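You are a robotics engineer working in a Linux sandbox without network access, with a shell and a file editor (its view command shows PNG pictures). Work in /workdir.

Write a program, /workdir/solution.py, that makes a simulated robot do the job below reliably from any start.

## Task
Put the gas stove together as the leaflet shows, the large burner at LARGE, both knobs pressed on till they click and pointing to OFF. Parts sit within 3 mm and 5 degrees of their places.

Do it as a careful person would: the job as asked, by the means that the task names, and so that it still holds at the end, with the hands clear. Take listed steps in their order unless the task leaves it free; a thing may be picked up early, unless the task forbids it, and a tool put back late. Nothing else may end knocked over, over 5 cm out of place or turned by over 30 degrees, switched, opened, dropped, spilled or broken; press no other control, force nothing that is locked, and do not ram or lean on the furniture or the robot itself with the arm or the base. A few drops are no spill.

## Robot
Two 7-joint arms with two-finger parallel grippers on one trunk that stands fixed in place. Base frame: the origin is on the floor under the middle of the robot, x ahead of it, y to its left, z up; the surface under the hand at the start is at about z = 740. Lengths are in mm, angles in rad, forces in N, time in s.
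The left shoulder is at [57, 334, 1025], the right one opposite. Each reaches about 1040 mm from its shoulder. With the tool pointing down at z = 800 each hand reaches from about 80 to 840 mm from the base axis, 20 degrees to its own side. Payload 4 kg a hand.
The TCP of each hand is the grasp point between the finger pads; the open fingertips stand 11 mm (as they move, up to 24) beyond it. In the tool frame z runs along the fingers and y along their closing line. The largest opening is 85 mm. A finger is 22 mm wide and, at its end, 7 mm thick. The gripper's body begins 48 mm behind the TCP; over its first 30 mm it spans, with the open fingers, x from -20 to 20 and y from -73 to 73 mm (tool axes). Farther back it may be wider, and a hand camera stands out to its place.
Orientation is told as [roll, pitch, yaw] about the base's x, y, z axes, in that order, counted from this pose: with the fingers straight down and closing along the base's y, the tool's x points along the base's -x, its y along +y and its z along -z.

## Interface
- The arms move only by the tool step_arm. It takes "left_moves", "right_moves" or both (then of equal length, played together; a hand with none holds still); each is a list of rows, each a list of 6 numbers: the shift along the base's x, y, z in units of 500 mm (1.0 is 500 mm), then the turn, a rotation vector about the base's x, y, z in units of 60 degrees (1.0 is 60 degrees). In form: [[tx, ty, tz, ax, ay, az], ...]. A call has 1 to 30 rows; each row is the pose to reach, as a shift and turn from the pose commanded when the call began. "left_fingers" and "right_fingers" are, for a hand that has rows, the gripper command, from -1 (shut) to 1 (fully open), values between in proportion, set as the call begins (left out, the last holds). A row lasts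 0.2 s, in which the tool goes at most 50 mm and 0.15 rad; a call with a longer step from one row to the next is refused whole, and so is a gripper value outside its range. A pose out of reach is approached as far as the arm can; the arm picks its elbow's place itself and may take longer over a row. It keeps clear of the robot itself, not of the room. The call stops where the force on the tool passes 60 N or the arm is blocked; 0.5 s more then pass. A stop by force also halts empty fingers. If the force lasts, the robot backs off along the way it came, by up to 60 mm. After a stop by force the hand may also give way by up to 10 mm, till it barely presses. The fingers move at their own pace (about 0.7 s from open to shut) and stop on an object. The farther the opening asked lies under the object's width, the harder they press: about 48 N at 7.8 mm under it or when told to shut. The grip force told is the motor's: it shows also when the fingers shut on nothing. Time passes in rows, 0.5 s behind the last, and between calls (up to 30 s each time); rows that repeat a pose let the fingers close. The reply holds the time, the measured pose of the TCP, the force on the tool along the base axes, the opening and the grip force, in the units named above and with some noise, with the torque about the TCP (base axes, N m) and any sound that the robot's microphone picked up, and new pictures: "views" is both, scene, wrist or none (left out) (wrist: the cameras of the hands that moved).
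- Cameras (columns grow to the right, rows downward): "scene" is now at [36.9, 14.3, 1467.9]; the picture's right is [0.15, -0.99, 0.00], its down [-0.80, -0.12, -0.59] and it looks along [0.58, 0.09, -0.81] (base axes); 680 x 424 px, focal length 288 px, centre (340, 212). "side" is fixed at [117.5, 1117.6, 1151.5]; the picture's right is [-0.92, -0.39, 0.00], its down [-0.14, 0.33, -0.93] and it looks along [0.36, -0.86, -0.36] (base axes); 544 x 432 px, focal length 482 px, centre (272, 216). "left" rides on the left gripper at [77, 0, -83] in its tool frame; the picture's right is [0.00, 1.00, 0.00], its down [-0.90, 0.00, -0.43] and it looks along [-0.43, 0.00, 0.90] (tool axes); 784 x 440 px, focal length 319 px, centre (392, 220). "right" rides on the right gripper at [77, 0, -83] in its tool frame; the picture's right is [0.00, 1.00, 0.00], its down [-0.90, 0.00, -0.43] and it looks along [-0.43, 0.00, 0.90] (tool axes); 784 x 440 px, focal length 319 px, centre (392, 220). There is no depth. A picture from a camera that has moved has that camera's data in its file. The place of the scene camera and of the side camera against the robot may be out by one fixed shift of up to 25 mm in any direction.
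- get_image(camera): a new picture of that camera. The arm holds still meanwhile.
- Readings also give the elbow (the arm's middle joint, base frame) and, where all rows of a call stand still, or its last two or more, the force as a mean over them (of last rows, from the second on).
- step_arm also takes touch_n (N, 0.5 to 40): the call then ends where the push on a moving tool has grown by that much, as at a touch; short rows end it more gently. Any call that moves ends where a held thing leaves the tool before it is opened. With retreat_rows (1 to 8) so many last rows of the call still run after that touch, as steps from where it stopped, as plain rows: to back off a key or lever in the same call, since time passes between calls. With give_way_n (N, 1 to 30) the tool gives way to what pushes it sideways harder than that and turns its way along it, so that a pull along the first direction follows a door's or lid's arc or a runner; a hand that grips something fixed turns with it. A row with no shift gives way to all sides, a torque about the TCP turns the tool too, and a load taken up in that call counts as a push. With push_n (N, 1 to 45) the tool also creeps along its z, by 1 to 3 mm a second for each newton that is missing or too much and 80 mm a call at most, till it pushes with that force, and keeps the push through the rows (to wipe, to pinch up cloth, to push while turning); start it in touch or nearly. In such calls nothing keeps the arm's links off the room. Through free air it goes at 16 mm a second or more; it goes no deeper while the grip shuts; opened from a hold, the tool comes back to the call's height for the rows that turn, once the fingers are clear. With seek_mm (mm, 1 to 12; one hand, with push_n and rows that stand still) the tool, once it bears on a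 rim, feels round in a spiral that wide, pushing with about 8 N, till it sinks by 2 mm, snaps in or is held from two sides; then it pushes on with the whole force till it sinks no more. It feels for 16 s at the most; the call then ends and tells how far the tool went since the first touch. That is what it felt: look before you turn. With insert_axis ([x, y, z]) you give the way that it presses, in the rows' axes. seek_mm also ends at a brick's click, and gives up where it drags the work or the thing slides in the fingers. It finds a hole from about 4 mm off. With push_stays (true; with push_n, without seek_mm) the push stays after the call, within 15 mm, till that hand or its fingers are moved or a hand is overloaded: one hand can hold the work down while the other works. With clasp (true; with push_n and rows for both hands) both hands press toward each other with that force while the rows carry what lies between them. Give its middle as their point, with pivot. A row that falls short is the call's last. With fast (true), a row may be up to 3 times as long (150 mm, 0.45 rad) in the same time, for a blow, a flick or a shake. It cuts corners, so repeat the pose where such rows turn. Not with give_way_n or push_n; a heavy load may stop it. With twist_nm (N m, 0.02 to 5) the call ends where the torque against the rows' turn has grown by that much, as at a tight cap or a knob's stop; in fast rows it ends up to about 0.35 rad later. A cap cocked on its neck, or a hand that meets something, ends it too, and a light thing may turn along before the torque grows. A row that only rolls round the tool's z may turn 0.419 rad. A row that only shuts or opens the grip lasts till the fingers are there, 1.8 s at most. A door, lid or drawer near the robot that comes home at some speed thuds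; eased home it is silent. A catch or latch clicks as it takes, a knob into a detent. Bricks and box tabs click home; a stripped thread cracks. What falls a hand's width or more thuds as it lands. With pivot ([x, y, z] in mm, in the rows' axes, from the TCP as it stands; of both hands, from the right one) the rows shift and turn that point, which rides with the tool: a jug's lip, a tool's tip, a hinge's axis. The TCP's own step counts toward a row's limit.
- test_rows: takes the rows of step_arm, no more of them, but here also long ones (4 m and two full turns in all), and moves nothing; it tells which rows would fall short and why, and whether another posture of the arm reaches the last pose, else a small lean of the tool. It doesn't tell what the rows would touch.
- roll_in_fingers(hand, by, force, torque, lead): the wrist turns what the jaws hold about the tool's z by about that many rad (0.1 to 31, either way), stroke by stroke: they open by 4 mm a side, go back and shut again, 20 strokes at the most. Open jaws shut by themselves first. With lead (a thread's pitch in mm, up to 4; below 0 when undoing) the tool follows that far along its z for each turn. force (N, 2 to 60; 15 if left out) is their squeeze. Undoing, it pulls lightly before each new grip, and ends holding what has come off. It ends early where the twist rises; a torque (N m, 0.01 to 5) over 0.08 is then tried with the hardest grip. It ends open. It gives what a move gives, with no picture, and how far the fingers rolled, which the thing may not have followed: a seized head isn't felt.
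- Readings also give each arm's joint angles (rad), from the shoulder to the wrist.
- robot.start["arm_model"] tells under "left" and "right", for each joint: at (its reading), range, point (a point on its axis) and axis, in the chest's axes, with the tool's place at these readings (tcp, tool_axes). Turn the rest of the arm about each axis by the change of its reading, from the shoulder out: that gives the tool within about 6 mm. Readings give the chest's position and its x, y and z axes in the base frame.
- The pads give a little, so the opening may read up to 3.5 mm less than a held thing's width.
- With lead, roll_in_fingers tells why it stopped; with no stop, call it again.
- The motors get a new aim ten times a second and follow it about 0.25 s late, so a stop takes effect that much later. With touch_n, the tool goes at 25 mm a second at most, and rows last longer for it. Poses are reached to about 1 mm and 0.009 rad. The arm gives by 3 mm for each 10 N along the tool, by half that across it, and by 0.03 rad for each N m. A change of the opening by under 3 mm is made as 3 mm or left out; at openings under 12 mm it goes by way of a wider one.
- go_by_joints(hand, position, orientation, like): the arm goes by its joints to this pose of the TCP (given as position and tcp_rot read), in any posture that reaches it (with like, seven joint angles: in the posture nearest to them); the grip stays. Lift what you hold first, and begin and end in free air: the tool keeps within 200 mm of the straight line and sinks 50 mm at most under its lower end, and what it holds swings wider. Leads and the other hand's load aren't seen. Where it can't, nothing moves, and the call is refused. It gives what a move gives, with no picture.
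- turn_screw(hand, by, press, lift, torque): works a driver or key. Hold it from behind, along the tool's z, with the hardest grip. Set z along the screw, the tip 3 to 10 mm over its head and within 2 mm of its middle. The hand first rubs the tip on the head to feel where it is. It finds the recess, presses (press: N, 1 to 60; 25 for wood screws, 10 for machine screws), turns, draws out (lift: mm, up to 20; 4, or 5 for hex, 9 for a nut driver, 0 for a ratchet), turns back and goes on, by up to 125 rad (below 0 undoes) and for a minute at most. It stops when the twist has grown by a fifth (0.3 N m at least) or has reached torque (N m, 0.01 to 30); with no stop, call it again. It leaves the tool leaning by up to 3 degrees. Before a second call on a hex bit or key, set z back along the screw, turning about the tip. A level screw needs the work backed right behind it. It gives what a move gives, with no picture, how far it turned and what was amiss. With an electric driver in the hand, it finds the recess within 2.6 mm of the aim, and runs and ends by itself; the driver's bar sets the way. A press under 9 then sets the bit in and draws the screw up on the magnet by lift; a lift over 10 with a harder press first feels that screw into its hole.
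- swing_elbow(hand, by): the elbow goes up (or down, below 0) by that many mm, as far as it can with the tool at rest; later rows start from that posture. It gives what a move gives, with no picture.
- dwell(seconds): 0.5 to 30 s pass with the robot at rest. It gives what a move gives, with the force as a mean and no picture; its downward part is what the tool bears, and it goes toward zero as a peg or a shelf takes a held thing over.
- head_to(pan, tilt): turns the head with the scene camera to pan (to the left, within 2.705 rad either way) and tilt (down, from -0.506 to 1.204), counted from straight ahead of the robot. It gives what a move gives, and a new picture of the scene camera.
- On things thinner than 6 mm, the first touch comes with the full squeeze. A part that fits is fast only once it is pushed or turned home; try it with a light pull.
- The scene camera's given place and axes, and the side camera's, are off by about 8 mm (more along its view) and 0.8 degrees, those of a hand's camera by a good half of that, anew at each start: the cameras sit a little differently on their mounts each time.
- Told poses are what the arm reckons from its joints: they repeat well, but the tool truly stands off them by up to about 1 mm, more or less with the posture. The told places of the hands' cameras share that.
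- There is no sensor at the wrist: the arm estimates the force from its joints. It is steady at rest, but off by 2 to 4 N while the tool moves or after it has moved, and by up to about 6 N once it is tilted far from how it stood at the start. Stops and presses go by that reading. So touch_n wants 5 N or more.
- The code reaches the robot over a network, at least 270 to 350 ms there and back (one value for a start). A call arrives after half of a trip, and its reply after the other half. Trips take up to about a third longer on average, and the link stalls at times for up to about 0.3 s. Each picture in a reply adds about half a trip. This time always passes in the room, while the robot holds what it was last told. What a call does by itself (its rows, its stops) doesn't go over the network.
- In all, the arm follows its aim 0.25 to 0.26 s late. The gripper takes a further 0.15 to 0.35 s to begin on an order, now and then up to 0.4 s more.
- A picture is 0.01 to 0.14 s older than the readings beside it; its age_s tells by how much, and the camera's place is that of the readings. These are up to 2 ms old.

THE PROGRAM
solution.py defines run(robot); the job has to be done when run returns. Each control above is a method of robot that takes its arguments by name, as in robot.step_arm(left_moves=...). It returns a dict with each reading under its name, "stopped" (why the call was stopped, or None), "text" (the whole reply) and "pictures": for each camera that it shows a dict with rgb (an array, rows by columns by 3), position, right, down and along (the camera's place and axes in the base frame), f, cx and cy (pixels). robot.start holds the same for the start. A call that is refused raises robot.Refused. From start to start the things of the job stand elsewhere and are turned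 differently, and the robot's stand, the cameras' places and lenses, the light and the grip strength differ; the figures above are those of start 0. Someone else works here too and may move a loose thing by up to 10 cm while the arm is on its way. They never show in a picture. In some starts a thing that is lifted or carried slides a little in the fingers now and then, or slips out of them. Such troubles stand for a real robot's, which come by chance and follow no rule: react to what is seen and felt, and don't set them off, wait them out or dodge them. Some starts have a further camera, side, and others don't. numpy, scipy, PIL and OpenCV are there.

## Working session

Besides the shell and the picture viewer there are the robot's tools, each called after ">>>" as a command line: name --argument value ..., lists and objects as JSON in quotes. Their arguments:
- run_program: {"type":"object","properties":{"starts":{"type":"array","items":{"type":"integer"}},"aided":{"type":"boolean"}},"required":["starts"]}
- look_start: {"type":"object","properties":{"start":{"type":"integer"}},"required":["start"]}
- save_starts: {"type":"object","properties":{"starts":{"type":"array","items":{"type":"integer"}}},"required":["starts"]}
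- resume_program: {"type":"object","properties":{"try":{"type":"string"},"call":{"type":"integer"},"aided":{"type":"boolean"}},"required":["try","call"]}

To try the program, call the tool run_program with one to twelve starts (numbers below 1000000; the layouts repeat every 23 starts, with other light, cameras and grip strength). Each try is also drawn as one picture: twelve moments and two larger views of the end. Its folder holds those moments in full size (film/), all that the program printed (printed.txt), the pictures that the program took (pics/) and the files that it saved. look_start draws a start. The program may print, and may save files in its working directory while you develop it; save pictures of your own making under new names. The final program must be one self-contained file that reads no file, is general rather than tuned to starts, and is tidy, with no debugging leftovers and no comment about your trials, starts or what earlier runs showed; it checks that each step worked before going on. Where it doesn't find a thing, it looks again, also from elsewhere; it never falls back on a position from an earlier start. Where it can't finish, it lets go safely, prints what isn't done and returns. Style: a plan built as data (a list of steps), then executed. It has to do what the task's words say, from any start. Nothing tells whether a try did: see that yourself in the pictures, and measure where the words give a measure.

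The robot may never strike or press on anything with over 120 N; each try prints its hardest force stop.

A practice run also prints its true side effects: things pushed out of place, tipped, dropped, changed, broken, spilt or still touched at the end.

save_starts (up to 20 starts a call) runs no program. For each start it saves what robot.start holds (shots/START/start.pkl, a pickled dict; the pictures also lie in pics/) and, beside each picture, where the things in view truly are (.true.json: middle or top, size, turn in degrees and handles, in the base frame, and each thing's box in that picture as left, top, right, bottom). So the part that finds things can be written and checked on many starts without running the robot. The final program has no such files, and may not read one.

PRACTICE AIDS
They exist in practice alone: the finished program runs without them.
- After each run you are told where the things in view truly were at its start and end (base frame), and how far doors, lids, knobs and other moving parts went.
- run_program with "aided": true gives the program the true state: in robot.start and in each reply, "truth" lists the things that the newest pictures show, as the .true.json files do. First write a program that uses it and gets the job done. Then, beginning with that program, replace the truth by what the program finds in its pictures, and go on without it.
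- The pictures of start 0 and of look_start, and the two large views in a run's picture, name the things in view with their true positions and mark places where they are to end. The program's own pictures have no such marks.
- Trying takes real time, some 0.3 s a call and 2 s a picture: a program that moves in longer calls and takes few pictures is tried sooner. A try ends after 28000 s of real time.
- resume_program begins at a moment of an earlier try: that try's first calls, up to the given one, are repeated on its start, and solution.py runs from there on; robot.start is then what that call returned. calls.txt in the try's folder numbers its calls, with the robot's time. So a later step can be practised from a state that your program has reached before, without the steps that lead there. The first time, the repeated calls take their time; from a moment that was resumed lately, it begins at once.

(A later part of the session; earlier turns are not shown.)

```bash
cd /workdir && cat src/50_plan.py
```

```text
# ---------------------------------------------------------------------------------------------
# The plan
# ---------------------------------------------------------------------------------------------

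@dataclass(frozen=True)
class Step:
    shape: Shape
    label: str          # the burner that the part belongs to
    fixture: Shape      # the burner post or the spindle that it goes round
    seat: float         # height of the seated part's underside over the stove top
    over: float         # height of the highest thing that it has to pass on its way down
    guides: tuple       # what it has to fit round or into
    press: bool = False

    def __str__(self):
        return f'the {self.shape.name} at {self.label}'

    def covers(self, other):
        return self.label == other.label and (other.shape in self.guides or self.press and other.shape is KNOB_RING)


STAGES = [
    lambda size: Step(TRAY, size, POST, 0, 16, (POST,)),
    lambda size: Step(CUP[size], size, POST, 3, 16, (POST,)),
    lambda size: Step(BURNER, size, POST, 22, 38, (CUP[size],)),
    lambda size: Step(FLAME_RING[size], size, POST, 22, 56, (CUP[size],)),
    lambda size: Step(LID[size], size, POST, 31, 56, (FLAME_RING[size], BURNER)),
    lambda size: Step(SUPPORT, size, POST, 0, 56, (TRAY,)),
    lambda size: Step(KNOB_RING, size, SPINDLE, 0, 20, (SPINDLE,)),
    lambda size: Step(KNOB, size, SPINDLE, 8, 20, (SPINDLE,), press=True),
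]
PLAN = [stage(size) for stage in STAGES for size in ('LARGE', 'SMALL')]


# ---------------------------------------------------------------------------------------------
# Grasps
# ---------------------------------------------------------------------------------------------

@dataclass
class Grasp:
    tool: Pose          # in the part's frame
    width: float
    opening: float      # on the way in
    cost: float

    @property
    def release(self):
        return max(self.opening - 4, min(self.width + 8, 85.0), 13.0)


# For each round part: where up its wall the pads meet it, how far the fingertips go beyond that, and how
# near to its underside they may come.
GRIP = {**{cup: (16.7, 8.7, 2.0) for cup in CUP.values()}, **{ring: (7.5, 3.0, 1.3) for ring in FLAME_RING.values()},
        **{lid: (8.5, 3.0, 5.5) for lid in LID.values()},
        BURNER: (23.0, 8.0, 9.0), KNOB_RING: (4.0, 2.0, 1.3), KNOB: (8.0, 4.0, 1.5)}
PAD_HALF_WIDTH = 11.0
TRAY_WALL_LEAN = 0.495
PITCH_LIMITS = (-0.9, 1.15)     # of a hand that works just over the table
YAWS = np.arange(24) * np.pi / 12


def pinch(tips, axes, width, opening, cost):
    return Grasp(Pose(tips - axes[:, 2] * fingertip(width), axes), width, opening, cost)


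def diameter(shape):
    return 38.0 if shape is KNOB else 2 * shape.radius


def across(pose, middle, width, axes, depth, lowest, cost):
    """A roomy and a snug grasp round middle of a part at that pose; the pads' corners stay over the height lowest."""
    downward = axes[:, 0] * (-1 if axes[2, 0] > 0 else 1)
    corner = depth * axes[:, 2] + PAD_HALF_WIDTH * downward
    lack = lowest + abs(axes[2, 1]) * (width / 2 + 10) - (middle + corner)[2]
    if lack > 0:
        level = vec(*downward[:2], 0) / norm(downward[:2])
        aside = 5 * (1 - np.arcsin(-downward[2]) / 0.8)
        corner += lack * UP + min(1.0, lack / 3) * (aside - corner @ level) * level
    tips = pose.into(middle + corner - PAD_HALF_WIDTH * downward)
    return [pinch(tips, pose.R.T @ axes, width, min(85.0, width + room), cost + extra)
            for room, extra in ((20, 0), (9, 4))]


def seating_grasps(shape):
    """The ways to hold a part so that it can be set into its seat."""
    if shape is TRAY:
        return [pinch(vec(0, 69.8 * side, 6.6), tool_axes(-TRAY_WALL_LEAN * side, 0, 0), 3.5, 9.0, 0)
                for side in (1, -1)]
    if shape is SUPPORT:
        return [pinch(54 * heading(np.pi / 4) + UP * 48, tool_axes(0, pitch, np.pi / 4 + yaw), 5.0, 28.0,
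                      cost + 12 * pitch ** 2)
                for yaw, cost in ((np.pi, 0), (0, 1.5)) for pitch in (0, -0.27, 0.27)]
    height, depth, lowest = GRIP[shape]
    return [grasp for pitch in np.arange(-5, 7) * 0.135
            for yaw in (YAWS[np.abs(np.cos(YAWS)) > 0.4] if shape is KNOB else [0])
            for grasp in across(Pose(np.zeros(3)), UP * height, diameter(shape), tool_axes(0, pitch, yaw), depth,
                                lowest, 14 * pitch ** 2)]


def look_alikes(shape, pose):
    """The poses that put the part just where this one does."""
    return [pose.spun(angle) for angle in (np.arange(0, 2 * np.pi - 1e-6, shape.period) if shape.period else YAWS)]


def squeezes(part):
    """Where the pads can meet a part, in its frame: the point between them, their closing line and the width."""
    if part.shape is SUPPORT:
        return [(80.2 * heading(yaw) + 5.3 * UP, side * heading(yaw), 5.3) for yaw in YAWS[::6] for side in (1, -1)]
    level = np.arctan2(-part.pose.R[2, 0], part.pose.R[2, 1])
    return [(UP * GRIP[part.shape][0], heading(level + yaw), diameter(part.shape)) for yaw in YAWS]


def moving_grasps(part, floor_z):
    """The ways to pick up a part as it lies; the more upright it can then be put down, the cheaper."""
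    if part.shape is TRAY or part.shape is SUPPORT and part.pose.tilt < 1.2:
        return [Grasp(spin @ grasp.tool, grasp.width, grasp.opening, grasp.cost)
                for grasp in seating_grasps(part.shape) for spin in look_alikes(part.shape, Pose(np.zeros(3)))]
    grasps = []
    for middle, closing, width in squeezes(part):
        middle, closing = part.pose.out(middle), part.pose.R @ closing
        yaw = np.arctan2(closing[1], closing[0]) - np.pi / 2
        for pitch in np.arange(-9, 12) * 0.1 if abs(closing[2]) < 0.3 else []:
            axes = turn_between(heading(yaw + np.pi / 2), closing) @ tool_axes(0, pitch, yaw)
            axis = part.pose.R[:, 2] @ axes
            upright_pitch = np.arctan2(axis[0], -axis[2])
            lean = abs(upright_pitch - np.clip(upright_pitch, *PITCH_LIMITS))
            cost = 25 * lean + 2 * (pitch ** 2 + min(upright_pitch ** 2, 1.0)) + 30 * closing[2] ** 2
            grasps += across(part.pose, middle, width, axes, 8.0, floor_z + 1.0, cost)
    return [grasp for grasp in grasps if part.shape is not SUPPORT
            or gap_to_gripper(grasp.tool.into(SUPPORT.cloud(2.0)), grasp.opening, 9.0) > 2]


def resting_poses(held, openings):
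    """Tool poses that rest the held part on the floor at the origin, with its lean.

    They are the most upright few from which it falls on its foot, and the one that is most nearly upside down.
    """
    upright, poses = held.pose.R.T, []
    fingers = corners_of([block for opening in openings for block in finger_blocks(opening)])
    for lean in sorted(np.linspace(-np.pi, np.pi, 127), key=abs):
        tool = Pose(np.zeros(3), turn(upright[:, 1] * lean) @ upright)
        part = Thing(held.shape, tool @ held.pose)
        tool = tool.shifted(-vec(*part.middle[:2], part.cloud(2.0)[:, 2].min() - 0.5))
        if tool.out(fingers)[:, 2].min() > -0.5 and tool.out(BODY_CORNERS)[:, 2].min() > 6 and tool.R[2, 2] < -0.3:
            poses.append((tool, abs(lean)))
    return [pose for pose in poses[:7:2] if pose[1] < 1.3] + [pose for pose in poses[-1:] if pose[1] >= 1.3]


def backed_off(tool, distance):
    return tool.shifted(-distance * tool.R[:, 2])


# ---------------------------------------------------------------------------------------------
# Keeping clear of things
# ---------------------------------------------------------------------------------------------

def patch(corner, first, second, spacing):
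    """Points over the parallelogram with that corner and these two sides."""
    a, b = (np.linspace(0, 1, int(norm(side) / spacing) + 2) for side in (first, second))
    return (corner + a[:, None, None] * first + b[:, None] * second).reshape(-1, 3)


def walls_of(block, spacing):
    low, (x, y, z) = vec(*block.low), np.diag(vec(*block.high) - vec(*block.low))
    return np.vstack([patch(corner, side, z, spacing)
                      for corner, side in ((low, x), (low + y, x), (low, y), (low + x, y))])


def leaflet_cloud(leaflet):
    """Points on the leaning sheet and on the plate that it stands on."""
    foot, top, back, far_foot = leaflet_corners(leaflet)[:4]
    rims = [patch(end + 3 * UP, side - foot, 0 * UP, 5) for end in (foot, far_foot) for side in (top, back)]
    return np.vstack([patch(foot, top - foot, far_foot - foot, 12), *rims])


class Obstacles:
    def __init__(self, points, stove, wall):
        self.points, self.stove, self.wall = points, stove, wall

    def headroom(self, points):
        """The least distance of the points from the table and the stove's body."""
        local = self.stove.into(points)
        return min(STOVE_BODY.distance(local).min(), local[:, 2].min() + STOVE_HEIGHT)

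    def clearance(self, tool, opening, held=None, enough=25.0):
        """The least distance of the gripper, and of what it holds, from the things round it."""
        near = self.points[np.abs(self.points - (tool.p - 100 * tool.R[:, 2])).max(1) < 280]
        local = tool.into(near)
        local = local[(np.abs(local[:, :2]).max(1) < 100 + enough) & (local[:, 2] < 25 + enough)]
        corners = tool.out(BODY_CORNERS)
        least = min(gap_to_gripper(local, opening, enough), self.headroom(corners), self.wall - corners[:, 0].max())
        if held is not None:
            part = Thing(held.shape, tool @ held.pose)
            local = part.pose.into(near)
            beyond = np.stack([np.hypot(local[:, 0], local[:, 1]) - held.shape.radius,
                               np.maximum(-local[:, 2], local[:, 2] - held.shape.height)], 1)
            least = min(least, np.linalg.norm(np.maximum(beyond, 0), axis=1).min(initial=enough),
                        self.headroom(part.cloud(10.0)))
        return float(least)

    def scrapes(self, part, slide):
        """How many points the part would strike if it were slid aside by that much and then lifted."""
        near = self.points[np.abs(self.points - part.middle)[:, :2].max(1) < part.shape.radius + 50]
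        near = near[~part.shape.holds(part.pose.into(near), -2.5)]
        way = np.vstack([np.linspace(0, 1, 8)[:, None] * slide + UP, slide + np.arange(3, 90, 3)[:, None] * UP])
        return int(part.shape.holds(part.pose.into(near - way[:, None]), -1.5).any(0).sum())

    def hides(self, point, eye):
        """Whether something stands between the eye and the surroundings of the point."""
        ray = (eye - point) / norm(eye - point)
        along = (self.points - point) @ ray
        aside = np.linalg.norm(self.points - point - along[:, None] * ray, axis=1)
        return bool(((along > 12) & (along < norm(eye - point)) & (aside < 10)).any())

    def cost(self, hand, poses, opening):
        """How bad these poses are for the hand; infinite if it can't take one of them."""
        total, gap = max(hand.strain(pose) for pose in poses), np.inf
        for pose in poses:
            if total < np.inf and gap > 0.5:
                gap = min(gap, self.clearance(pose, opening))
        return np.inf if gap <= 0.5 else total + (max(0.0, 18 - gap) / 6) ** 2 + 4 * max(0.0, 3 - gap)

    def ways(self, start, goal):
        """Ways that might lead from start to goal, the simplest first."""
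        front = self.stove.p[0] - 30
        for leave, enter in ((0, 0), (70, 0), (0, 70), (140, 0), (70, 70), (0, 140)):
            out, into = backed_off(start, leave), backed_off(goal, enter)
            yield [out, into, goal]
            for rise in (0, 35, 80, 140):
                height = max(out.p[2], into.p[2]) + rise
                first, last = out.at_height(height), into.at_height(height)
                drawn_in = [pose.shifted(vec(front - pose.p[0], 0, 0)) for pose in (first, last)]
                for middle in ([], drawn_in[:1], drawn_in[1:], drawn_in):
                    for way in ([first, *middle, last], [*middle, last], [first, *middle]):
                        yield [out, *way, into, goal]

    def route(self, hand, start, goal, opening, held=None):
        """Poses to go through from start to goal, by the lowest way that is clear and within reach."""
        at_start, at_goal = (self.clearance(pose, opening, held) for pose in (start, goal))
        if at_goal < 0.5:
            raise Trouble(f'no room for the {hand.name} hand')
        best, widest = None, -np.inf
        for goals in self.ways(start, goal):
            poses = [pose for a, b in zip([start, *goals], goals) for pose in hand.between(a, b, 14.0, 0.15)]
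            if all(hand.strain(pose, slack=1.0) < np.inf for pose in poses[2:-1:2]):
                spare = np.inf
                for pose in poses:
                    # Near a tight start or goal the hand can't be asked to keep the full distance.
                    wanted = min(10.0, at_start - 1.5 + 0.1 * norm(pose.p - start.p),
                                 at_goal - 1.5 + 0.1 * norm(pose.p - goal.p))
                    gap = self.clearance(pose, opening, held)
                    spare = min(spare, gap - wanted if gap >= min(wanted, 3.0) else -np.inf)
                    if spare <= widest:
                        break
                if spare > widest:
                    best, widest = goals, spare
                if spare >= 0:
                    break
        if best is None:
            raise Trouble(f'no clear way for the {hand.name} hand')
        return [pose for before, pose in zip([start, *best], best)
                if norm(pose.p - before.p) > 0.5 or norm(pose.R - before.R) > 1e-3] or [goal]
```

```bash
cd /workdir && cat src/54_scene.py src/57_scout.py
```

```text
# ---------------------------------------------------------------------------------------------
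# What stands where
# ---------------------------------------------------------------------------------------------

class Scene:
    """What is known of the work place, and how the hands get about in it."""

    def __init__(self, robot):
        self.robot = robot
        self.hands = [Hand(robot, 'left'), Hand(robot, 'right')]
        self.stove = None       # rough pose; each hand has its own exact one
        self.leaflet = None
        self.wall = np.inf      # x of the wall behind the table
        self.sides = {}         # label: 1 for the stove's left, -1 for its right
        self.loose = []         # parts that lie about
        self.fitted = {}        # step: its part, in the stove's frame
        self.table_places = []  # where parts have stood

    def stove_for(self, hand):
        return hand.stove or self.stove

    def hand_for(self, point):
        return self.hands[int(point[1] < 0)]

    def seat(self, hand, step):
        return self.stove_for(hand) @ Pose(FIXTURE_AT[step.fixture, self.sides[step.label]] + UP * step.seat)

    def ground(self, hand, points):
        """The points let down on the stove top or the table."""
        stove = self.stove_for(hand)
        local = stove.into(points) * (1, 1, 0)
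        local[..., 2] = np.where(STOVE_BODY.distance(local - 30 * UP) < -4, 0, -STOVE_HEIGHT)
        return stove.out(local)

    def on_stove(self, hand, steps=PLAN):
        """The posts and spindles, and the fitted parts of these steps."""
        things = [Thing(shape, Pose(place)) for (shape, _), place in FIXTURE_AT.items()]
        things += [self.fitted[step] for step in steps if step in self.fitted]
        return [Thing(thing.shape, self.stove_for(hand) @ thing.pose) for thing in things]

    def uppermost(self):
        """The steps whose fitted parts nothing else rests on."""
        return [step for step in PLAN if step in self.fitted and not any(other.covers(step) for other in self.fitted)]

    def stack(self, hand, step):
        """What else is at the step's place."""
        return [thing for thing in self.on_stove(hand, [other for other in PLAN if other is not step])
                if norm((thing.pose.p - self.seat(hand, step).p)[:2]) < 20]

    def obstacles(self, hand, without=None, seating=None):
        """What the hand has to keep clear of, bar one loose part and what the step named seating builds on."""
        stove, fixed = self.stove_for(hand), self.on_stove(hand)
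        if seating is not None:
            beneath = {seating.fixture} | {step.shape for step in PLAN[:PLAN.index(seating)]}
            fixed = [thing for thing in fixed
                     if thing.shape not in beneath or norm((thing.pose.p - self.seat(hand, seating).p)[:2]) > 20]
        clouds = [thing.cloud() for thing in self.loose + fixed if thing is not without]
        clouds += [stove.out(walls_of(STOVE_BODY, 7.0)), stove.out(walls_of(GAS_PIPE, 6.0))]
        if self.leaflet is not None:
            clouds.append(leaflet_cloud(self.leaflet))
        return Obstacles(np.vstack(clouds), stove, self.wall)

    def free_spots(self, hand, shape):
        """Places on the table with room for the part, the handiest first."""
        known = np.vstack([self.stove.out(STOVE_BODY.corners()), *self.table_places])
        table, points = cv2.convexHull(known[:, :2].astype(np.float32)), self.obstacles(hand).points
        middle, options = self.stove.p + vec(-20, 450 * hand.side, 0), []
        for spot in self.ground(hand, square(middle, 270, 30.0).reshape(-1, 3)):
            inside = cv2.pointPolygonTest(table, (float(spot[0]), float(spot[1])), True)
            room = np.linalg.norm((points - spot)[:, :2], axis=1).min() - shape.radius
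            if spot[2] < self.stove.p[2] - 30 and inside > 20 and room > 12:
                options.append((norm(spot - middle) / 100 - min(room, 130) / 25 - min(inside, 110) / 40, spot))
        spots = []
        for _, spot in sorted(options, key=lambda option: option[0]):
            if all(norm(spot - other) > 55 for other in spots):
                spots.append(spot)
        return spots[:6]

    def travel(self, hand, goal, opening=None, step=FREE):
        widest = max(hand.opening, opening or 0)
        goals = self.obstacles(hand).route(hand, hand.aim, goal, widest, hand.held)
        log('travel', hand.name, [g.p.round() for g in goals], hand.angles(goal))  #DEV
        hand.move(*goals, step=step, opening=opening)

    def rest(self, hand):
        if norm(hand.tool.p - hand.rest.p) < 5:
            return
        try:
            self.travel(hand, hand.rest)
        except Trouble:
            hand.move(backed_off(hand.aim, 80), step=20.0)
        if np.abs(hand.joints - REST_JOINTS).max() > 0.45 or norm(hand.tool.p - hand.rest.p) > 5:
            hand.go_to_rest()

    def use(self, hand):
        """Gets the other hand out of the way."""
        for other in self.hands:
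            if other is not hand:
                self.rest(other)

    def shut_over(self, hand, point):
        """Brings the shut fingertips over the point; gives the tool pose that has them on it."""
        obstacles, options = self.obstacles(hand), []
        for yaw in YAWS + self.stove_for(hand).yaw:
            pose = Pose(point + UP * fingertip(0), tool_axes(0, 0, yaw))
            cost = obstacles.cost(hand, [pose.shifted(UP * 20)], 0.0)
            options.append((cost + 0.3 * abs(hand.angles(pose)[2] - hand.angles(hand.aim)[2]), pose))
        pose = min(options, key=lambda option: option[0])[1]
        self.use(hand)
        self.travel(hand, pose.shifted(UP * 20), opening=0.0)
        return pose


# ---------------------------------------------------------------------------------------------
# Looking round
# ---------------------------------------------------------------------------------------------

SURVEYS = [((-100, 470), (130, 480), (310, 380)),       # places to look at, from the stove's middle
           ((-140, 400), (60, 560), (280, 520)),
           ((-170, 600), (150, 330), (330, 280))]
EXAMINED = 3.0          # the score of a part that was looked at from all round
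GOOD_FIT = 0.42


class Scout(Scene):
    """Finds the stove and the parts with the hands' cameras."""

    def __init__(self, robot):
        super().__init__(robot)
        self.last_seen = {}     # shape: where a part that is missing was last
        self.fallen = set()     # shapes of which a missing part may lie in any posture

    def prepare(self):
        for hand in self.hands:
            hand.go_to_rest()
        self.find_stove()
        vote = sum(self.calibrate_hand(hand) for hand in self.hands)
        log('vote', vote)  #DEV
        if abs(vote) < 0.3:
            raise Trouble('the labels LARGE and SMALL could not be read')
        self.sides = {'LARGE': int(np.sign(vote)), 'SMALL': -int(np.sign(vote))}
        self.find_leaflet()
        for places in SURVEYS:
            for hand in self.hands:
                if Counter(step.shape for step in PLAN) - Counter(thing.shape for thing in self.loose):
                    self.survey(hand, places)

    # ----- taking pictures

    def look_from(self, hand, pose):
        """A picture from that pose; None if the hand can't get there."""
        self.use(hand)
        try:
            self.travel(hand, pose, opening=85.0)
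        except Trouble as trouble:  #DEV
            log('look_from', trouble)  #DEV
            return None  #DEV
        except Trouble:
            return None
        return hand.look()

    def view_of(self, hand, point, distance, lowest=0.0):
        """A picture of the point from as nearly above as the hand can; None if it can't."""
        obstacles, options = self.obstacles(hand), []
        for short in (0, 60, 120, 200):
            target = point - short * heading(np.arctan2(*(point - hand.shoulder)[1::-1]))
            for pitch in (0.3, 0.1, -0.1, -0.3):
                for twist in (0.35, 0.9, 1.6):
                    yaw = np.arctan2(*(target - hand.shoulder)[1::-1]) + twist * hand.side
                    pose = looking_at(target, distance, pitch, yaw)
                    pose = pose.at_height(max(pose.p[2], lowest))
                    options.append((hand.strain(pose) + short / 40 + (0.3 - pitch) * 2 + 0.3 * twist, pose))
        for cost, pose in sorted(options, key=lambda option: option[0])[:12]:
            view = self.look_from(hand, pose) if cost < np.inf and obstacles.clearance(pose, 85.0) > 20 else None
            if view is not None:
                return view
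        return None

    def views_round(self, hand, point, distance, count, slant=0.6):
        """Pictures of the point from different sides, each about that far off the vertical."""
        obstacles, options, views = self.obstacles(hand), [], []
        for farther in (0, 50, 120):
            for pitch in (-0.45, -0.2, 0.05, 0.3, 0.7):
                for yaw in YAWS[::2]:
                    pose = looking_at(point, distance + farther, pitch, yaw)
                    if hand.strain(pose) < np.inf and obstacles.clearance(pose, 85.0) > 18:
                        ray = pose.R @ CAMERA_ALONG
                        options.append((hand.strain(pose) + farther / 50 + 4 * abs(np.arccos(-ray[2]) - slant)
                                        + 2 * max(0.0, pitch - 0.3) + 4 * obstacles.hides(point, pose.out(CAMERA_AT)),
                                        ray, pose))
        for _ in range(count + 3):
            if options and len(views) < count:
                options.sort(key=lambda option: option[0] + sum(
                    6 * max(0.0, 1 - norm(option[1] - view.camera.R[:, 2]) / (1.6 * slant)) for view in views))
                view = self.look_from(hand, options.pop(0)[2])
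                views += [view] if view is not None else []
        return views

    # ----- the stove and the leaflet

    def find_stove(self):
        for x, y, z in ((400, 110, 1060), (330, 300, 1100), (500, 20, 1100)):
            for hand in self.hands:
                hand.move(Pose(vec(x, y * hand.side, z), tool_axes(0, 0.1, 0.1 * hand.side)), opening=85.0)
                self.stove = locate_stove(hand.look())
                if self.stove is not None:
                    log('stove', self.stove.p, self.stove.yaw)  #DEV
                    return
                hand.move(hand.rest)
        raise Trouble('the stove was not found')

    def calibrate_hand(self, hand):
        """Looks at the stove's marks from all round and feels its top; returns what the labels read."""
        views = []
        for x, y, distance, pitch, twist in (
                (-75, 85, 290, 0.2, 0.3), (-65, 95, 200, -0.25, 0.4), (-65, 110, 190, 0.0, 1.6),
                (-70, 100, 250, 0.35, 1.9), (-60, 95, 210, 0.0, 3.1), (-90, 60, 290, 0.1, 2.6),
                (-70, 100, 250, 0.0, 1.0), (-70, 80, 230, 0.2, 2.2), (-80, 100, 260, 0.0, 0.5)):
            point = self.stove.out(vec(x, y * hand.side, 0))
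            pose = looking_at(point, distance, pitch, np.arctan2(*(point - hand.shoulder)[1::-1]) + twist * hand.side)
            view = self.look_from(hand, pose) if hand.strain(pose) < np.inf else None
            views += [view] if view is not None else []
            if len(views) >= 6:
                _, stove, error = calibrate(views, self.stove)
                log('calib', hand.name, stove.p, np.degrees(stove.yaw), error)  #DEV
                if error < 0.3:
                    self.stove = stove
                    top = self.feel_height(hand, stove.out(vec(-75, 30 * hand.side, 0)))
                    hand.mount, hand.stove, _ = calibrate(views, stove, top=top)
                    log('calib', top, hand.mount.p, hand.stove.p)  #DEV
                    return label_vote(views, hand.stove)
        raise Trouble(f"the {hand.name} hand's camera could not be calibrated")

    def feel_height(self, hand, point):
        """The height of the surface at about this point, by a light touch of the fingertips."""
        pose = self.shut_over(hand, point)
        touched = hand.feel(pose.shifted(-10 * UP), 6.0, step=3.0)
        height = hand.tool.p[2] - fingertip(0)
        hand.move(pose.shifted(UP * 20), step=15.0)
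        if not touched or abs(height - point[2]) > 5:
            raise Trouble('the fingers did not meet the stove top where it was seen')
        return height

    def follow_stove(self):
        """Looks whether the stove still stands where it did, and measures it anew if not."""
        for hand in self.hands:
            views = self.views_round(hand, hand.stove.out(vec(-135, 20, 0)), 290, 2, slant=0.35)
            for guess in [hand.stove] + [locate_stove(view) for view in views]:
                _, stove, error = calibrate(views, guess, hand.mount, hand.stove.p[2]) if guess else (0, 0, np.inf)
                log('follow', hand.name, error, stove and stove.p - hand.stove.p)  #DEV
                if views and error < 0.3:
                    if norm(stove.out(STOVE_MARKS[0][0]) - hand.stove.out(STOVE_MARKS[0][0])) < 2.5:
                        return
                    hand.stove = self.stove = stove
                    break

    def find_leaflet(self):
        floors = []
        for x, y in ((130, 40), (190, 200), (100, -60)):
            for hand in sorted(self.hands, key=lambda h: -h.side * self.stove.p[1]):
                view = self.view_of(hand, self.stove.out(vec(x, y * hand.side, -STOVE_HEIGHT)), 400, lowest=1040)
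                floors += [self.table_in(hand, view)] if view is not None else []
                self.leaflet = view and locate_leaflet(floors, self.stove)
                if self.leaflet is not None:
                    log('leaflet', self.leaflet.p, np.degrees(self.leaflet.yaw))  #DEV
                    return
        raise Trouble('the leaflet was not found')

    # ----- parts that stand upright on the table

    def table_in(self, hand, view):
        stove = self.stove_for(hand)
        hidden = view.outline(stove.out(STOVE_BODY.corners()), 3) | view.outline(stove.out(GAS_PIPE.corners()), 3)
        if self.leaflet is not None:
            hidden |= view.outline(leaflet_corners(self.leaflet), 3)
        return Floor(view, stove.p[2] - STOVE_HEIGHT, view.free & (1 - hidden) & view.table_top())

    def survey(self, hand, places):
        """Looks over the hand's side of the table."""
        depths = []
        for x, y in places:
            point = self.stove.p + vec(x, y * hand.side, -STOVE_HEIGHT)
            view = self.view_of(hand, point, 340)
            if view is not None:
                self.take_in(hand, view, point, 420)
                depths.append(table_depth(self.table_in(hand, view)))
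        if max(depths, default=0) > self.stove.p[0] + 300:
            self.wall = min(self.wall, max(depths))
        log('wall', self.wall, depths)  #DEV

    def take_in(self, hand, view, centre, half):
        """Brings the list of loose parts up to date with what the view shows round centre."""
        floor = self.table_in(hand, view)
        green = view.colour('green') * floor.free
        for thing in list(self.loose):
            if sample(green, view.project(thing.cloud())).mean() > 0.6 and refine(view, thing).score < 0.55:
                log('  gone', thing.shape.name, thing.pose.p)  #DEV
                self.miss(thing)
        for rough in find_parts(floor, SHAPES, centre, half):
            seen = refine(view, rough)
            score, rivals = rough.score + seen.score, [thing for thing in self.loose if same_place(seen, thing)]
            if seen.score < 0.3 or score < 1.3 or any(thing.score == EXAMINED for thing in rivals):
                continue
            if len(rivals) == 1 and rivals[0].shape is seen.shape:
                if score > rivals[0].score or norm(seen.pose.p - rivals[0].pose.p) > 4:
                    rivals[0].pose, rivals[0].score = seen.pose, score
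            elif all(score > thing.score for thing in rivals):
                log('  seen', rough.shape.name, seen.pose.p, round(np.degrees(seen.pose.yaw)), '%.2f %.2f' % (rough.score, seen.score), [t.shape.name for t in rivals])  #DEV
                self.loose = [thing for thing in self.loose if thing not in rivals]
                self.loose.append(Thing(seen.shape, seen.pose, score))
                self.table_places.append(seen.pose.p)

    # ----- parts that are missing

    def miss(self, thing, fallen=False):
        """Notes that a part is no longer where it was."""
        self.loose = [other for other in self.loose if other is not thing]
        self.last_seen[thing.shape] = thing.middle
        if fallen or thing.score == EXAMINED:
            self.fallen.add(thing.shape)

    def open_ground(self, hand, view):
        """Mask of where the view would show no edges if no part lay there."""
        stove = self.stove_for(hand)
        top = Block((*vec(*STOVE_BODY.low[:2]) + 9, 0), (*vec(*STOVE_BODY.high[:2]) - 9, 0))
        mask = cv2.erode(self.table_in(hand, view).free, disc(3)) | view.outline(stove.out(top.corners()), 0)
        for block in STOVE_PRINT:
            mask &= 1 - view.outline(stove.out(block.corners()), 2)
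        return mask

    def examine(self, shape, place):
        """The part that lies at about that place, from close pictures all round; None if there is none."""
        hand = self.hand_for(place)
        views = self.views_round(hand, place + UP * 12, 160 + 1.6 * shape.radius, 3)
        if len(views) < 2:
            return None
        known, ground = self.loose + self.on_stove(hand), partial(self.ground, hand)
        thing = find_posture([Sighting(view, shape, known, view.free) for view in views], shape, place, known, ground)
        log('examine', shape.name, place, thing.middle, 'tilt', np.degrees(thing.pose.tilt), thing.score, pic=(views, thing, known))  #DEV
        log_case('examine', self, hand, shape, place, views)  #DEV
        if thing.score < GOOD_FIT:
            return None
        for axis in (UP, -UP):
            flat = thing.turned(turn_between(thing.pose.R[:, 2], axis))
            if thing.pose.R[:, 2] @ axis > 0.997 and abs(height_over(ground, flat)) < 2:
                thing = flat.shifted(-UP * height_over(ground, flat))
        return Thing(shape, thing.pose, EXAMINED)

    def hunt(self, shape, centre, tried):
        """Looks round centre for a part in any posture, but not at the places tried, to which it adds."""
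        hand = self.hand_for(centre)
        centre, known = self.ground(hand, centre), self.loose + self.on_stove(hand)
        views = self.views_round(hand, centre, 330, 2, slant=0.3)
        sightings = [Sighting(view, shape, known, self.open_ground(hand, view)) for view in views]
        log_case('hunt', self, hand, shape, centre, views)  #DEV
        for place in strange_places(sightings, shape, self.ground(hand, square(centre, 320, 4.0)), 3):
            if sum(norm(place - other) < 15 for other in tried) < 2:
                tried.append(place)
                thing = self.examine(shape, place)
                if thing is not None:
                    self.loose.append(thing)
                    return

    def search(self, shape):
        """Looks for a part in one place after another, and pauses after each."""
        near, tried = self.last_seen.get(shape), []
        if shape not in self.fallen:
            if near is not None:
                hand = self.hand_for(near)
                view = self.view_of(hand, self.ground(hand, near), 320)
                yield view and self.take_in(hand, view, near, 320)
            for places in SURVEYS[1:]:
                for hand in sorted(self.hands, key=lambda h: near is None or h is not self.hand_for(near)):
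                    yield self.survey(hand, places)
        centres = [self.stove.out(vec(x, y * side, 0)) for side in (1, -1) for x in (-120, 80, 280)
                   for y in (120, 340, 560) if x < 200 or y > 200]
        if near is not None:
            centres = [near, *sorted(centres, key=lambda centre: norm(centre - near))]
        for centre in centres:
            yield self.hunt(shape, centre, tried)

    def find(self, step):
        """The loose parts that this step could use, those that have fallen first, then those on its side."""
        wanted = sum(other.shape is step.shape and other not in self.fitted for other in PLAN)

        def known():
            return sorted((thing for thing in self.loose if thing.shape is step.shape), key=lambda t: -t.score)[:wanted]

        if len(known()) < wanted:
            for _ in self.search(step.shape):
                if len(known()) == wanted:
                    self.fallen.discard(step.shape)
                    break
        if not known():
            raise Unfinished(f'no {step.shape.name} was found')
        side = self.sides[step.label]
        return sorted(known(), key=lambda thing: (thing.score != EXAMINED, -side * thing.pose.p[1]))
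```

```bash
cd /workdir && cat src/40_hand.py; diff backup/src_018/50_plan.py src/50_plan.py; diff backup/src_018/60_job.py src/60_job.py; diff backup/src_018/10_geometry.py src/10_geometry.py; diff backup/src_018/25_posture.py src/25_posture.py; diff backup/src_018/57_scout.py src/57_scout.py
```

```text
# ---------------------------------------------------------------------------------------------
# Moving a hand
# ---------------------------------------------------------------------------------------------

FOREARM_TO_TCP = 309.5
WRIST_REACH = (290.0, 724.0)
UPPER_ARM, FOREARM = 421.0, 314.0
REST_JOINTS = [-1.05, 0.29, -0.8, 1.71, 0.22, 1.24, 2.16]
FREE, CARRY, GUARDED = 44.0, 28.0, 5.0      # mm for each row


class Trouble(Exception):
    """A step did not go as planned; it may be tried again."""


class Unfinished(Exception):
    """The job can't go on."""


class Hand:
    def __init__(self, robot, name):
        self.robot, self.name = robot, name
        self.side = 1 if name == 'left' else -1
        self.shoulder = vec(*robot.start['arm_model'][name]['point'][1]) + robot.start['chest position']
        self.rest = Pose(vec(400, 490 * self.side, 1020), tool_axes(0, 0, 1.2 * self.side))
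        self.mount = None       # the camera's true pose in its told frame
        self.stove = None       # the stove's pose as this arm reckons it
        self.table = None       # the table's colour in this camera
        self.held = None        # the thing in the fingers, with its pose in tool axes
        self.grasp = None       # how it was taken
        self.dropped = None     # a thing that has slipped out, where it was last held
        self.arrived = True     # whether the last call went to its end
        self.clicked = False    # whether a click was heard since this was cleared
        self.read(robot.start)
        self.aim = self.tool

    def read(self, reply):
        self.tool = Pose(reply[f'{self.name}_position'], tool_axes(*reply[f'{self.name}_tcp_rot']))
        self.opening = float(np.clip(reply[f'{self.name}_grip_width'], 0, 85))
        self.joints = vec(*reply[f'{self.name}_joint angles'])
        self.force = vec(*reply[f'{self.name}_ft_force'])  #DEV

    def wrist(self, pose):
        """Where the wrist is for this tool pose, seen from the shoulder."""
        return pose.p - FOREARM_TO_TCP * pose.R[:, 2] - self.shoulder

    def angles(self, pose):
        """Roll, pitch and yaw of the pose; the yaw is counted the way round that the last joint can go."""
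        roll, pitch, yaw = Rotation.from_matrix(pose.R @ FINGERS_DOWN).as_euler('xyz')
        middle = np.arctan2(*self.wrist(pose)[1::-1]) + 2.2 * self.side
        return vec(roll, pitch, middle + wrap(yaw - middle))

    def strain(self, pose, slack=0.0):
        """How awkward the pose is for the arm: 0 when easy, infinite when out of reach."""
        wrist = self.wrist(pose)
        reach, bearing = norm(wrist), np.arctan2(wrist[1], wrist[0])
        twist = self.side * (self.angles(pose)[2] - bearing)
        if not (WRIST_REACH[0] - 15 * slack < reach < WRIST_REACH[1] + 4 * slack
                and -0.1 - 0.2 * slack < twist < 4.7 + 0.3 * slack and abs(bearing) < 1.75):
            return np.inf
        rise = np.arcsin(wrist[2] / reach) - np.arccos((FOREARM ** 2 + reach ** 2 - UPPER_ARM ** 2) / (2 * FOREARM * reach))
        bend = np.arccos(np.clip((np.cos(rise) * heading(bearing) + np.sin(rise) * UP) @ pose.R[:, 2], -1, 1))
        if bend > 1.95 + 0.05 * slack:
            return np.inf
        return (max(0.0, reach - 700) / 30 + max(0.0, 370 - reach) / 60 + max(0.0, bend - 1.7) * 4
                + max(0.0, 0.45 - bend) * 3 + max(0.0, 0.4 - twist) + max(0.0, twist - 3.6))

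    def between(self, start, goal, step, turn_step=0.13):
        """Poses on the straight way from start to goal, goal included."""
        first, last = self.angles(start), self.angles(goal)
        count = max(1, int(np.ceil(max(norm(goal.p - start.p) / step, np.abs(last - first) @ (1, 1, 1) / turn_step))))
        return [Pose(start.p + share * (goal.p - start.p), tool_axes(*(first + share * (last - first))))
                for share in np.arange(1, count + 1) / count]

    def way(self, goals, step, turn_step=0.13):
        starts = [self.aim, *goals[:-1]]
        return [pose for start, goal in zip(starts, goals) for pose in self.between(start, goal, step, turn_step)]

    def rows(self, poses):
        return [[float(v) for v in (*(pose.p - self.aim.p) / 500, *rotvec_of(pose.R @ self.aim.R.T) / (np.pi / 3))]
                for pose in poses]

    def can_reach(self, goals):
        """Asks the robot whether the arm can go through these poses from where it is."""
        poses = self.way(goals, 400.0, 1.2)
        reply = self.robot.test_rows(**{f'{self.name}_moves': self.rows(poses[:30])})
        return 'fall short' not in reply['text']

    def play(self, poses, opening=None, **options):
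        """One call of the arm through the poses."""
        if opening is not None:
            options[f'{self.name}_fingers'] = float(np.clip(opening / 42.5 - 1, -1, 1))
        reply = self.robot.step_arm(**{f'{self.name}_moves': self.rows(poses)}, **options)
        self.read(reply)
        self.aim = poses[-1]
        self.clicked |= any(sound in str(reply.get('heard', '')) for sound in ('snap', 'click'))
        self.arrived = not reply['stopped'] and 'out of reach' not in reply['text']
        if not self.arrived or 'push_n' in options:
            self.aim = self.tool
        if self.held and ('left the tool' in reply['text'] or self.opening < max(1.5, self.grasp.width - 6)):
            self.dropped, self.held = Thing(self.held.shape, self.tool @ self.held.pose), None
            raise Trouble(f'the {self.dropped.shape.name} slipped out of the fingers')
        return reply

    def move(self, *goals, step=FREE, opening=None):
        """Goes through free air along straight lines; raises Trouble if it does not get there."""
        poses = self.way(goals, step, 0.13 * min(1.0, 0.3 + step / FREE))
        poses.append(poses[-1])
        while poses:
            count = 20 if len(poses) > 21 else len(poses)
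            reply = self.play(poses[:count], opening)
            poses, opening = poses[count:], None
            if reply['stopped'] or (not self.arrived and norm(self.tool.p - goals[-1].p) > 3 and not poses):
                raise Trouble(f'the {self.name} hand fell short: {reply["stopped"] or "out of reach"}')
            if poses and not self.arrived:
                poses = self.way([poses[0]], step)[:-1] + poses

    def feel(self, goal, force, step=GUARDED):
        """Goes to the goal, but stops at a touch of that force; tells whether it touched."""
        poses = self.way([goal], step)
        for first in range(0, len(poses), 30):
            reply = self.play(poses[first:first + 30], touch_n=force)
            if not self.arrived:
                return bool(reply['stopped'])
        return False

    def grip(self, opening):
        self.play([self.aim] * 5, opening)

    def go_to_rest(self):
        """From free air to the resting pose, in the arm's usual posture."""
        roll, pitch, yaw = self.angles(self.rest)
        try:
            self.read(self.robot.go_by_joints(hand=self.name, position=[float(v) for v in self.rest.p],
                                              orientation=[float(roll), float(pitch), float(yaw)], like=REST_JOINTS))
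            self.aim = self.tool
        except self.robot.Refused:
            self.move(self.rest)

    def look(self):
        """A picture of the hand's camera. Later moves count from where the tool truly stood for it."""
        reply = self.play([self.aim], views='wrist')
        self.aim = self.tool
        view = View(reply['pictures'][self.name], self.tool, self.mount, self.table, self.stove)
        view.hide(self.tool, finger_blocks(self.opening), 14 if self.mount is None else 3)
        self.table = view.table
        return view


def looking_at(point, distance, pitch, yaw):
    """The tool pose that has the point in the middle of the hand's picture."""
    R = tool_axes(0, pitch, yaw)
    return Pose(point - R @ (CAMERA_AT + distance * CAMERA_ALONG), R)
68,71c68,73
< def across(part, axes, depth, lowest, cost):
<     """A roomy and a snug grasp across a round part; the pads' low corners stay at or over the height lowest."""
<     width = 38.0 if part.shape is KNOB else 2 * part.shape.radius
<     middle = part.pose.out(UP * GRIP[part.shape][0])
---
> def diameter(shape):
>     return 38.0 if shape is KNOB else 2 * shape.radius
> 
> 
> def across(pose, middle, width, axes, depth, lowest, cost):
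>     """A roomy and a snug grasp round middle of a part at that pose; the pads' corners stay over the height lowest."""
79,80c81,82
<     tips = part.pose.into(middle + corner - PAD_HALF_WIDTH * downward)
<     return [pinch(tips, part.pose.R.T @ axes, width, min(85.0, width + room), cost + extra)
---
>     tips = pose.into(middle + corner - PAD_HALF_WIDTH * downward)
>     return [pinch(tips, pose.R.T @ axes, width, min(85.0, width + room), cost + extra)
92a95
>     height, depth, lowest = GRIP[shape]
95,96c98,99
<             for grasp in across(Thing(shape, Pose(np.zeros(3))), tool_axes(0, pitch, yaw), *GRIP[shape][1:],
<                                 14 * pitch ** 2)]
---
>             for grasp in across(Pose(np.zeros(3)), UP * height, diameter(shape), tool_axes(0, pitch, yaw), depth,
>                                 lowest, 14 * pitch ** 2)]
103a107,114
> def squeezes(part):
>     """Where the pads can meet a part, in its frame: the point between them, their closing line and the width."""
>     if part.shape is SUPPORT:
>         return [(80.2 * heading(yaw) + 5.3 * UP, side * heading(yaw), 5.3) for yaw in YAWS[::6] for side in (1, -1)]
>     level = np.arctan2(-part.pose.R[2, 0], part.pose.R[2, 1])
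>     return [(UP * GRIP[part.shape][0], heading(level + yaw), diameter(part.shape)) for yaw in YAWS]
> 
> 
106c117
<     if part.shape not in GRIP:
---
>     if part.shape is TRAY or part.shape is SUPPORT and part.pose.tilt < 1.2:
110,111c121,122
<     for spin in np.arctan2(-part.pose.R[2, 0], part.pose.R[2, 1]) + YAWS:
<         closing = part.pose.R @ heading(spin)
---
>     for middle, closing, width in squeezes(part):
>         middle, closing = part.pose.out(middle), part.pose.R @ closing
119,120c130,132
<             grasps += across(part, axes, 8.0, floor_z + 1.0, cost)
<     return grasps
---
>             grasps += across(part.pose, middle, width, axes, 8.0, floor_z + 1.0, cost)
>     return [grasp for grasp in grasps if part.shape is not SUPPORT
>             or gap_to_gripper(grasp.tool.into(SUPPORT.cloud(2.0)), grasp.opening, 9.0) > 2]
180d191
<         least = min(block.distance(local).min(initial=enough) for block in finger_blocks(opening) + BODY_BLOCKS)
182c193
<         least = min(least, self.headroom(corners), self.wall - corners[:, 0].max())
---
>         least = min(gap_to_gripper(local, opening, enough), self.headroom(corners), self.wall - corners[:, 0].max())
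59c59,61
<                 options.append((cost + (aiming.p[2] - tool.p[2] - step.over + step.seat - HOVER) / 40, tool))
---
>                 rise = aiming.p[2] - tool.p[2] - step.over + step.seat - HOVER
>                 over_the_edge = STOVE_BODY.low[0] + 20 - hand.stove.into((aiming @ held.pose).p)[0]
>                 options.append((cost + rise / 40 + max(0.0, over_the_edge) / 10, tool))
181a184,197
>     def draw_out(self, part):
>         """Sets the shut fingertips on a part that they can't get round, and draws it toward where there is room."""
>         hand, cloud = self.hand_for(part.middle), part.cloud(2.0)
>         others, top = self.obstacles(hand, part).points, cloud[cloud[:, 2] > cloud[:, 2].max() - 1.5]
>         away = max(map(heading, YAWS), key=lambda way: cdist([part.middle + 25 * way], others).min())
>         pose = self.shut_over(hand, top[cdist([part.middle + 0.8 * part.shape.radius * away], top).argmin()] + 4 * away)
>         self.miss(part, fallen=True)
>         print(f'Drawing the {part.shape.name} out.')
>         if hand.feel(pose.shifted(-6 * UP), 6.0, step=3.0):
>             log('draw', hand.tool.p - pose.p, hand.force, away)  #DEV
>             hand.move(hand.aim.shifted(16 * away), step=3.0)
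>             log('drawn', hand.tool.p - pose.p, hand.force)  #DEV
>         hand.move(hand.aim.shifted(30 * UP), step=10.0)
> 
250c266
<     def let_go(self, hand):
---
>     def let_go(self, hand, retreat=STAND_OFF):
253c269
<         hand.move(backed_off(hand.aim, STAND_OFF), step=15.0)
---
>         hand.move(backed_off(hand.aim, retreat), step=15.0)
263a280
>         retreat = max(STAND_OFF, 1.4 * held.shape.radius)
268c285
<                     poses = [tool, tool.shifted(UP * 25), backed_off(tool, STAND_OFF)]
---
>                     poses = [tool, tool.shifted(UP * 25), backed_off(tool, retreat)]
270c287
<                     options.append((cost + 0.3 * abs(hand.angles(tool)[2] - hand.angles(hand.aim)[2]), tool, lean))
---
>                     options.append((cost + 0.3 * abs(hand.angles(tool)[2] - hand.angles(hand.aim)[2]), tool))
272c289
<         for _, tool, lean in options[:8] + options[8::5][:16]:
---
>         for _, tool in options[:8] + options[8::5][:16]:
282c299
<         log('put down', tool.p, hand.angles(tool), 'lean', lean)  #DEV
---
>         log('put down', tool.p, hand.angles(tool), 'lean', (tool @ held.pose).tilt)  #DEV
287c304
<         if min(lean, np.pi - lean) < 0.03:
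---
>         if abs(part.pose.R[2, 2]) > 0.9995:
291c308
<         self.let_go(hand)
---
>         self.let_go(hand, retreat)
409c426
<         """Takes a part for the step and seats it; or only stands it up, if it can't be seated as it lies."""
---
>         """Takes a part for the step and seats it; or only shifts it, if it can't be seated as it lies."""
412,413c429
<             self.count(step)
<             if parts[0].score != EXAMINED or not self.make_room(parts[0], step):
---
>             if parts[0].score != EXAMINED:
415a432,435
>             if not self.make_room(parts[0], step):
>                 self.draw_out(parts[0])
>                 return
>             self.count(step)
320a321,324
> 
> 
> def gap_to_gripper(points, opening, enough):
>     return min(block.distance(points).min(initial=enough) for block in finger_blocks(opening) + BODY_BLOCKS)
```

```bash
cd /workdir && cp -r src backup/src_019 && cp backup/src_018/50_plan.py backup/src_018/10_geometry.py src/ && cat dev/sub.py && cat dev/stage.py && cat dev/inject.py && sed -n 262,280p src/60_job.py
```

```text
def sub(p,*pairs):
    p='/workdir/'+p;s=open(p).read()
    for a,b in pairs:
        assert s.count(a)==1,(p,a,s.count(a))
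        s=s.replace(a,b)
    open(p,'w').write(s)


# ---- staged awkward landings (development only)
_fit, _STAGED = Job.fit, set()


def _lay(job, step, lean, spot, along=None):
    part = job.find(step)[0]
    ts = sorted(job.moving_transfers(part, step), key=lambda t: t.cost - 30 * abs(t.hand.angles(t.pick)[1]) * (lean > 0))
    for t in ts[:60]:
        hand, held = t.hand, Thing(part.shape, t.grasp.tool.inverse())
        obstacles, options = job.obstacles(hand, part), []
        for sign in (1, -1):
            R = turn(held.pose.R.T[:, 1] * lean * sign) @ held.pose.R.T
            p = Thing(part.shape, Pose(np.zeros(3), R) @ held.pose)
            tool = Pose(-vec(*p.middle[:2], p.cloud(2.0)[:, 2].min() - 0.5), R)
            if R[2, 2] < -0.25 and tool.out(corners_of(finger_blocks(t.grasp.width)))[:, 2].min() > -4:
                for yaw in YAWS + job.stove.yaw:
                    T = flat_pose(spot(hand), yaw) @ tool
                    if along is None or abs((T @ held.pose).R[:, 2] @ along) > 0.97:
                        options.append((obstacles.cost(hand, [T, T.shifted(UP * 25), backed_off(T, 100)], t.grasp.release), T))
        options = sorted((o for o in options if o[0] < np.inf), key=lambda o: o[0])
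        if options and job.is_feasible(part, step, t):
            T = options[0][1]
            job.take(part, step, t)
            job.travel(hand, T.shifted(UP * 25), step=CARRY)
            hand.feel(T, 8.0, step=3.0)
            job.miss(Thing(part.shape, T @ held.pose), fallen=True)
            job.let_go(hand, 100 if part.shape is SUPPORT else 60)
            log('STAGED', part.shape.name, (T @ held.pose).p)
            return hand
    log('could not stage', step)


def _to_wall(job, step, lean, x, gap):
    r = step.shape.radius
    side = job.sides[step.label]
    spot = lambda hand: job.stove.out(vec(x, side * (260 + r + 36), -70))
    hand = _lay(job, step, lean, spot, job.stove.R[:, 0] if lean else None)
    if hand:
        pose = job.shut_over(hand, job.stove.out(vec(x, side * (260 + 2 * r + 65), -67)))
        hand.move(pose, step=10.0)
        hand.feel(pose.shifted(-side * job.stove.R[:, 1] * (65 - 10 - gap)), 6.0, step=2.0)
        hand.move(hand.aim.shifted(side * job.stove.R[:, 1] * 15), step=5.0)
        hand.move(hand.aim.shifted(UP * 100), step=15.0)


def _staged_fit(self, step):
    i = PLAN.index(step)
    if i not in _STAGED:
        _STAGED.add(i)
        if i in (4, 5):
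            _to_wall(self, step, np.pi / 2, -130, 0)
        if i in (8, 9):
            _to_wall(self, step, 0.0, -130, -12)
        if i in (12, 13):
            _to_wall(self, step, 0.0, -130, -6)
        if i in (10, 11):
            _lay(self, step, 1.52, lambda hand: self.stove.out(vec(-90, hand.side * 470, -70)))
    return _fit(self, step)


Job.fit = _staged_fit


# ---- fault injection (development only)
_rng = np.random.default_rng(int(time.time() * 1000) % 2 ** 31)
_DROP_CHANCE, _OFFSET, _TUMBLE = 0.0, 0.0, 0.0
_set_in, _play, _ARMED, _DONE = Job.set_in, Hand.play, {'at': None}, set()


def _faulty_set_in(self, hand, step, place):
    if step not in _DONE and _rng.random() < _DROP_CHANCE:
        _DONE.add(step)
        pose = self.aiming_pose(hand, step, place, hand.held, hand.opening, self.obstacles(hand))
        goals = self.obstacles(hand).route(hand, hand.aim, pose, hand.opening, hand.held)
        poses = hand.way(goals, CARRY, 0.12)
        k = int(_rng.integers(1, len(poses) + 1))
        tumble = _rng.random() < _TUMBLE
        if tumble:
            poses = hand.way([hand.aim.shifted(UP * 45)], CARRY)
            k = len(poses)
        for first in range(0, k, 20):
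            hand.play(poses[first:min(k, first + 20)])
        if tumble:
            for _ in range(20):
                pose = Pose(hand.aim.p, turn(hand.aim.R[:, 1] * _rng.choice([-1, 1]) * _rng.uniform(0.5, 1.1)) @ hand.aim.R)
                if hand.strain(pose) < np.inf and self.obstacles(hand).clearance(pose, hand.opening, hand.held) > 8 and abs(hand.angles(pose)[1]) < 1.2:
                    hand.move(pose, step=CARRY)
                    break
        log('INJECTED DROP', k, len(poses), hand.tool.p, 'tumble' if tumble else '')
        held, hand.held = hand.held, None
        hand.play((poses[k:k + 4] if not tumble else []) or [hand.aim] * 4, max(hand.opening + 9, 13))
        hand.play([hand.aim] * 3)
        hand.held = held
        hand.grip(max(hand.grasp.width - 11, 0))
    return _set_in(self, hand, step, place)


Job.set_in = _faulty_set_in


def inject_offset(step, place):
    return place.shifted(_OFFSET * heading(1.7 * PLAN.index(step))) if step.shape is not SUPPORT else place


_WEAK_PRESS, _feel = False, Hand.feel


def _weak_feel(self, goal, force, step=GUARDED):
    return _feel(self, goal, 6.0 if _WEAK_PRESS and force >= 25 and self.name == 'left' else force, step)


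Hand.feel = _weak_feel
        if best.score > 0.3:
            hand.held = Thing(shape, tool.inverse() @ best.pose)
        return best

    def let_go(self, hand, retreat=STAND_OFF):
        hand.held = None
        hand.grip(hand.grasp.release)
        hand.move(backed_off(hand.aim, retreat), step=15.0)

    def put_down(self, hand):
        """Puts the held part on a free place of the table, as upright as the hand can."""
        view = hand.look()
        if hand.held.shape is KNOB:     # the mark of a toppled knob may not have shown till now
            hand.held = max(hand.held, Thing(KNOB, hand.held.pose.spun(np.pi)),
                            key=lambda held: fit_edges([view], Thing(KNOB, view.tool @ held.pose), LOOSELY).score)
        self.see_held(hand, view)
        obstacles, held, options = self.obstacles(hand), hand.held, []
        rests = resting_poses(held, (hand.opening, hand.grasp.release))
        retreat = max(STAND_OFF, 1.4 * held.shape.radius)
```

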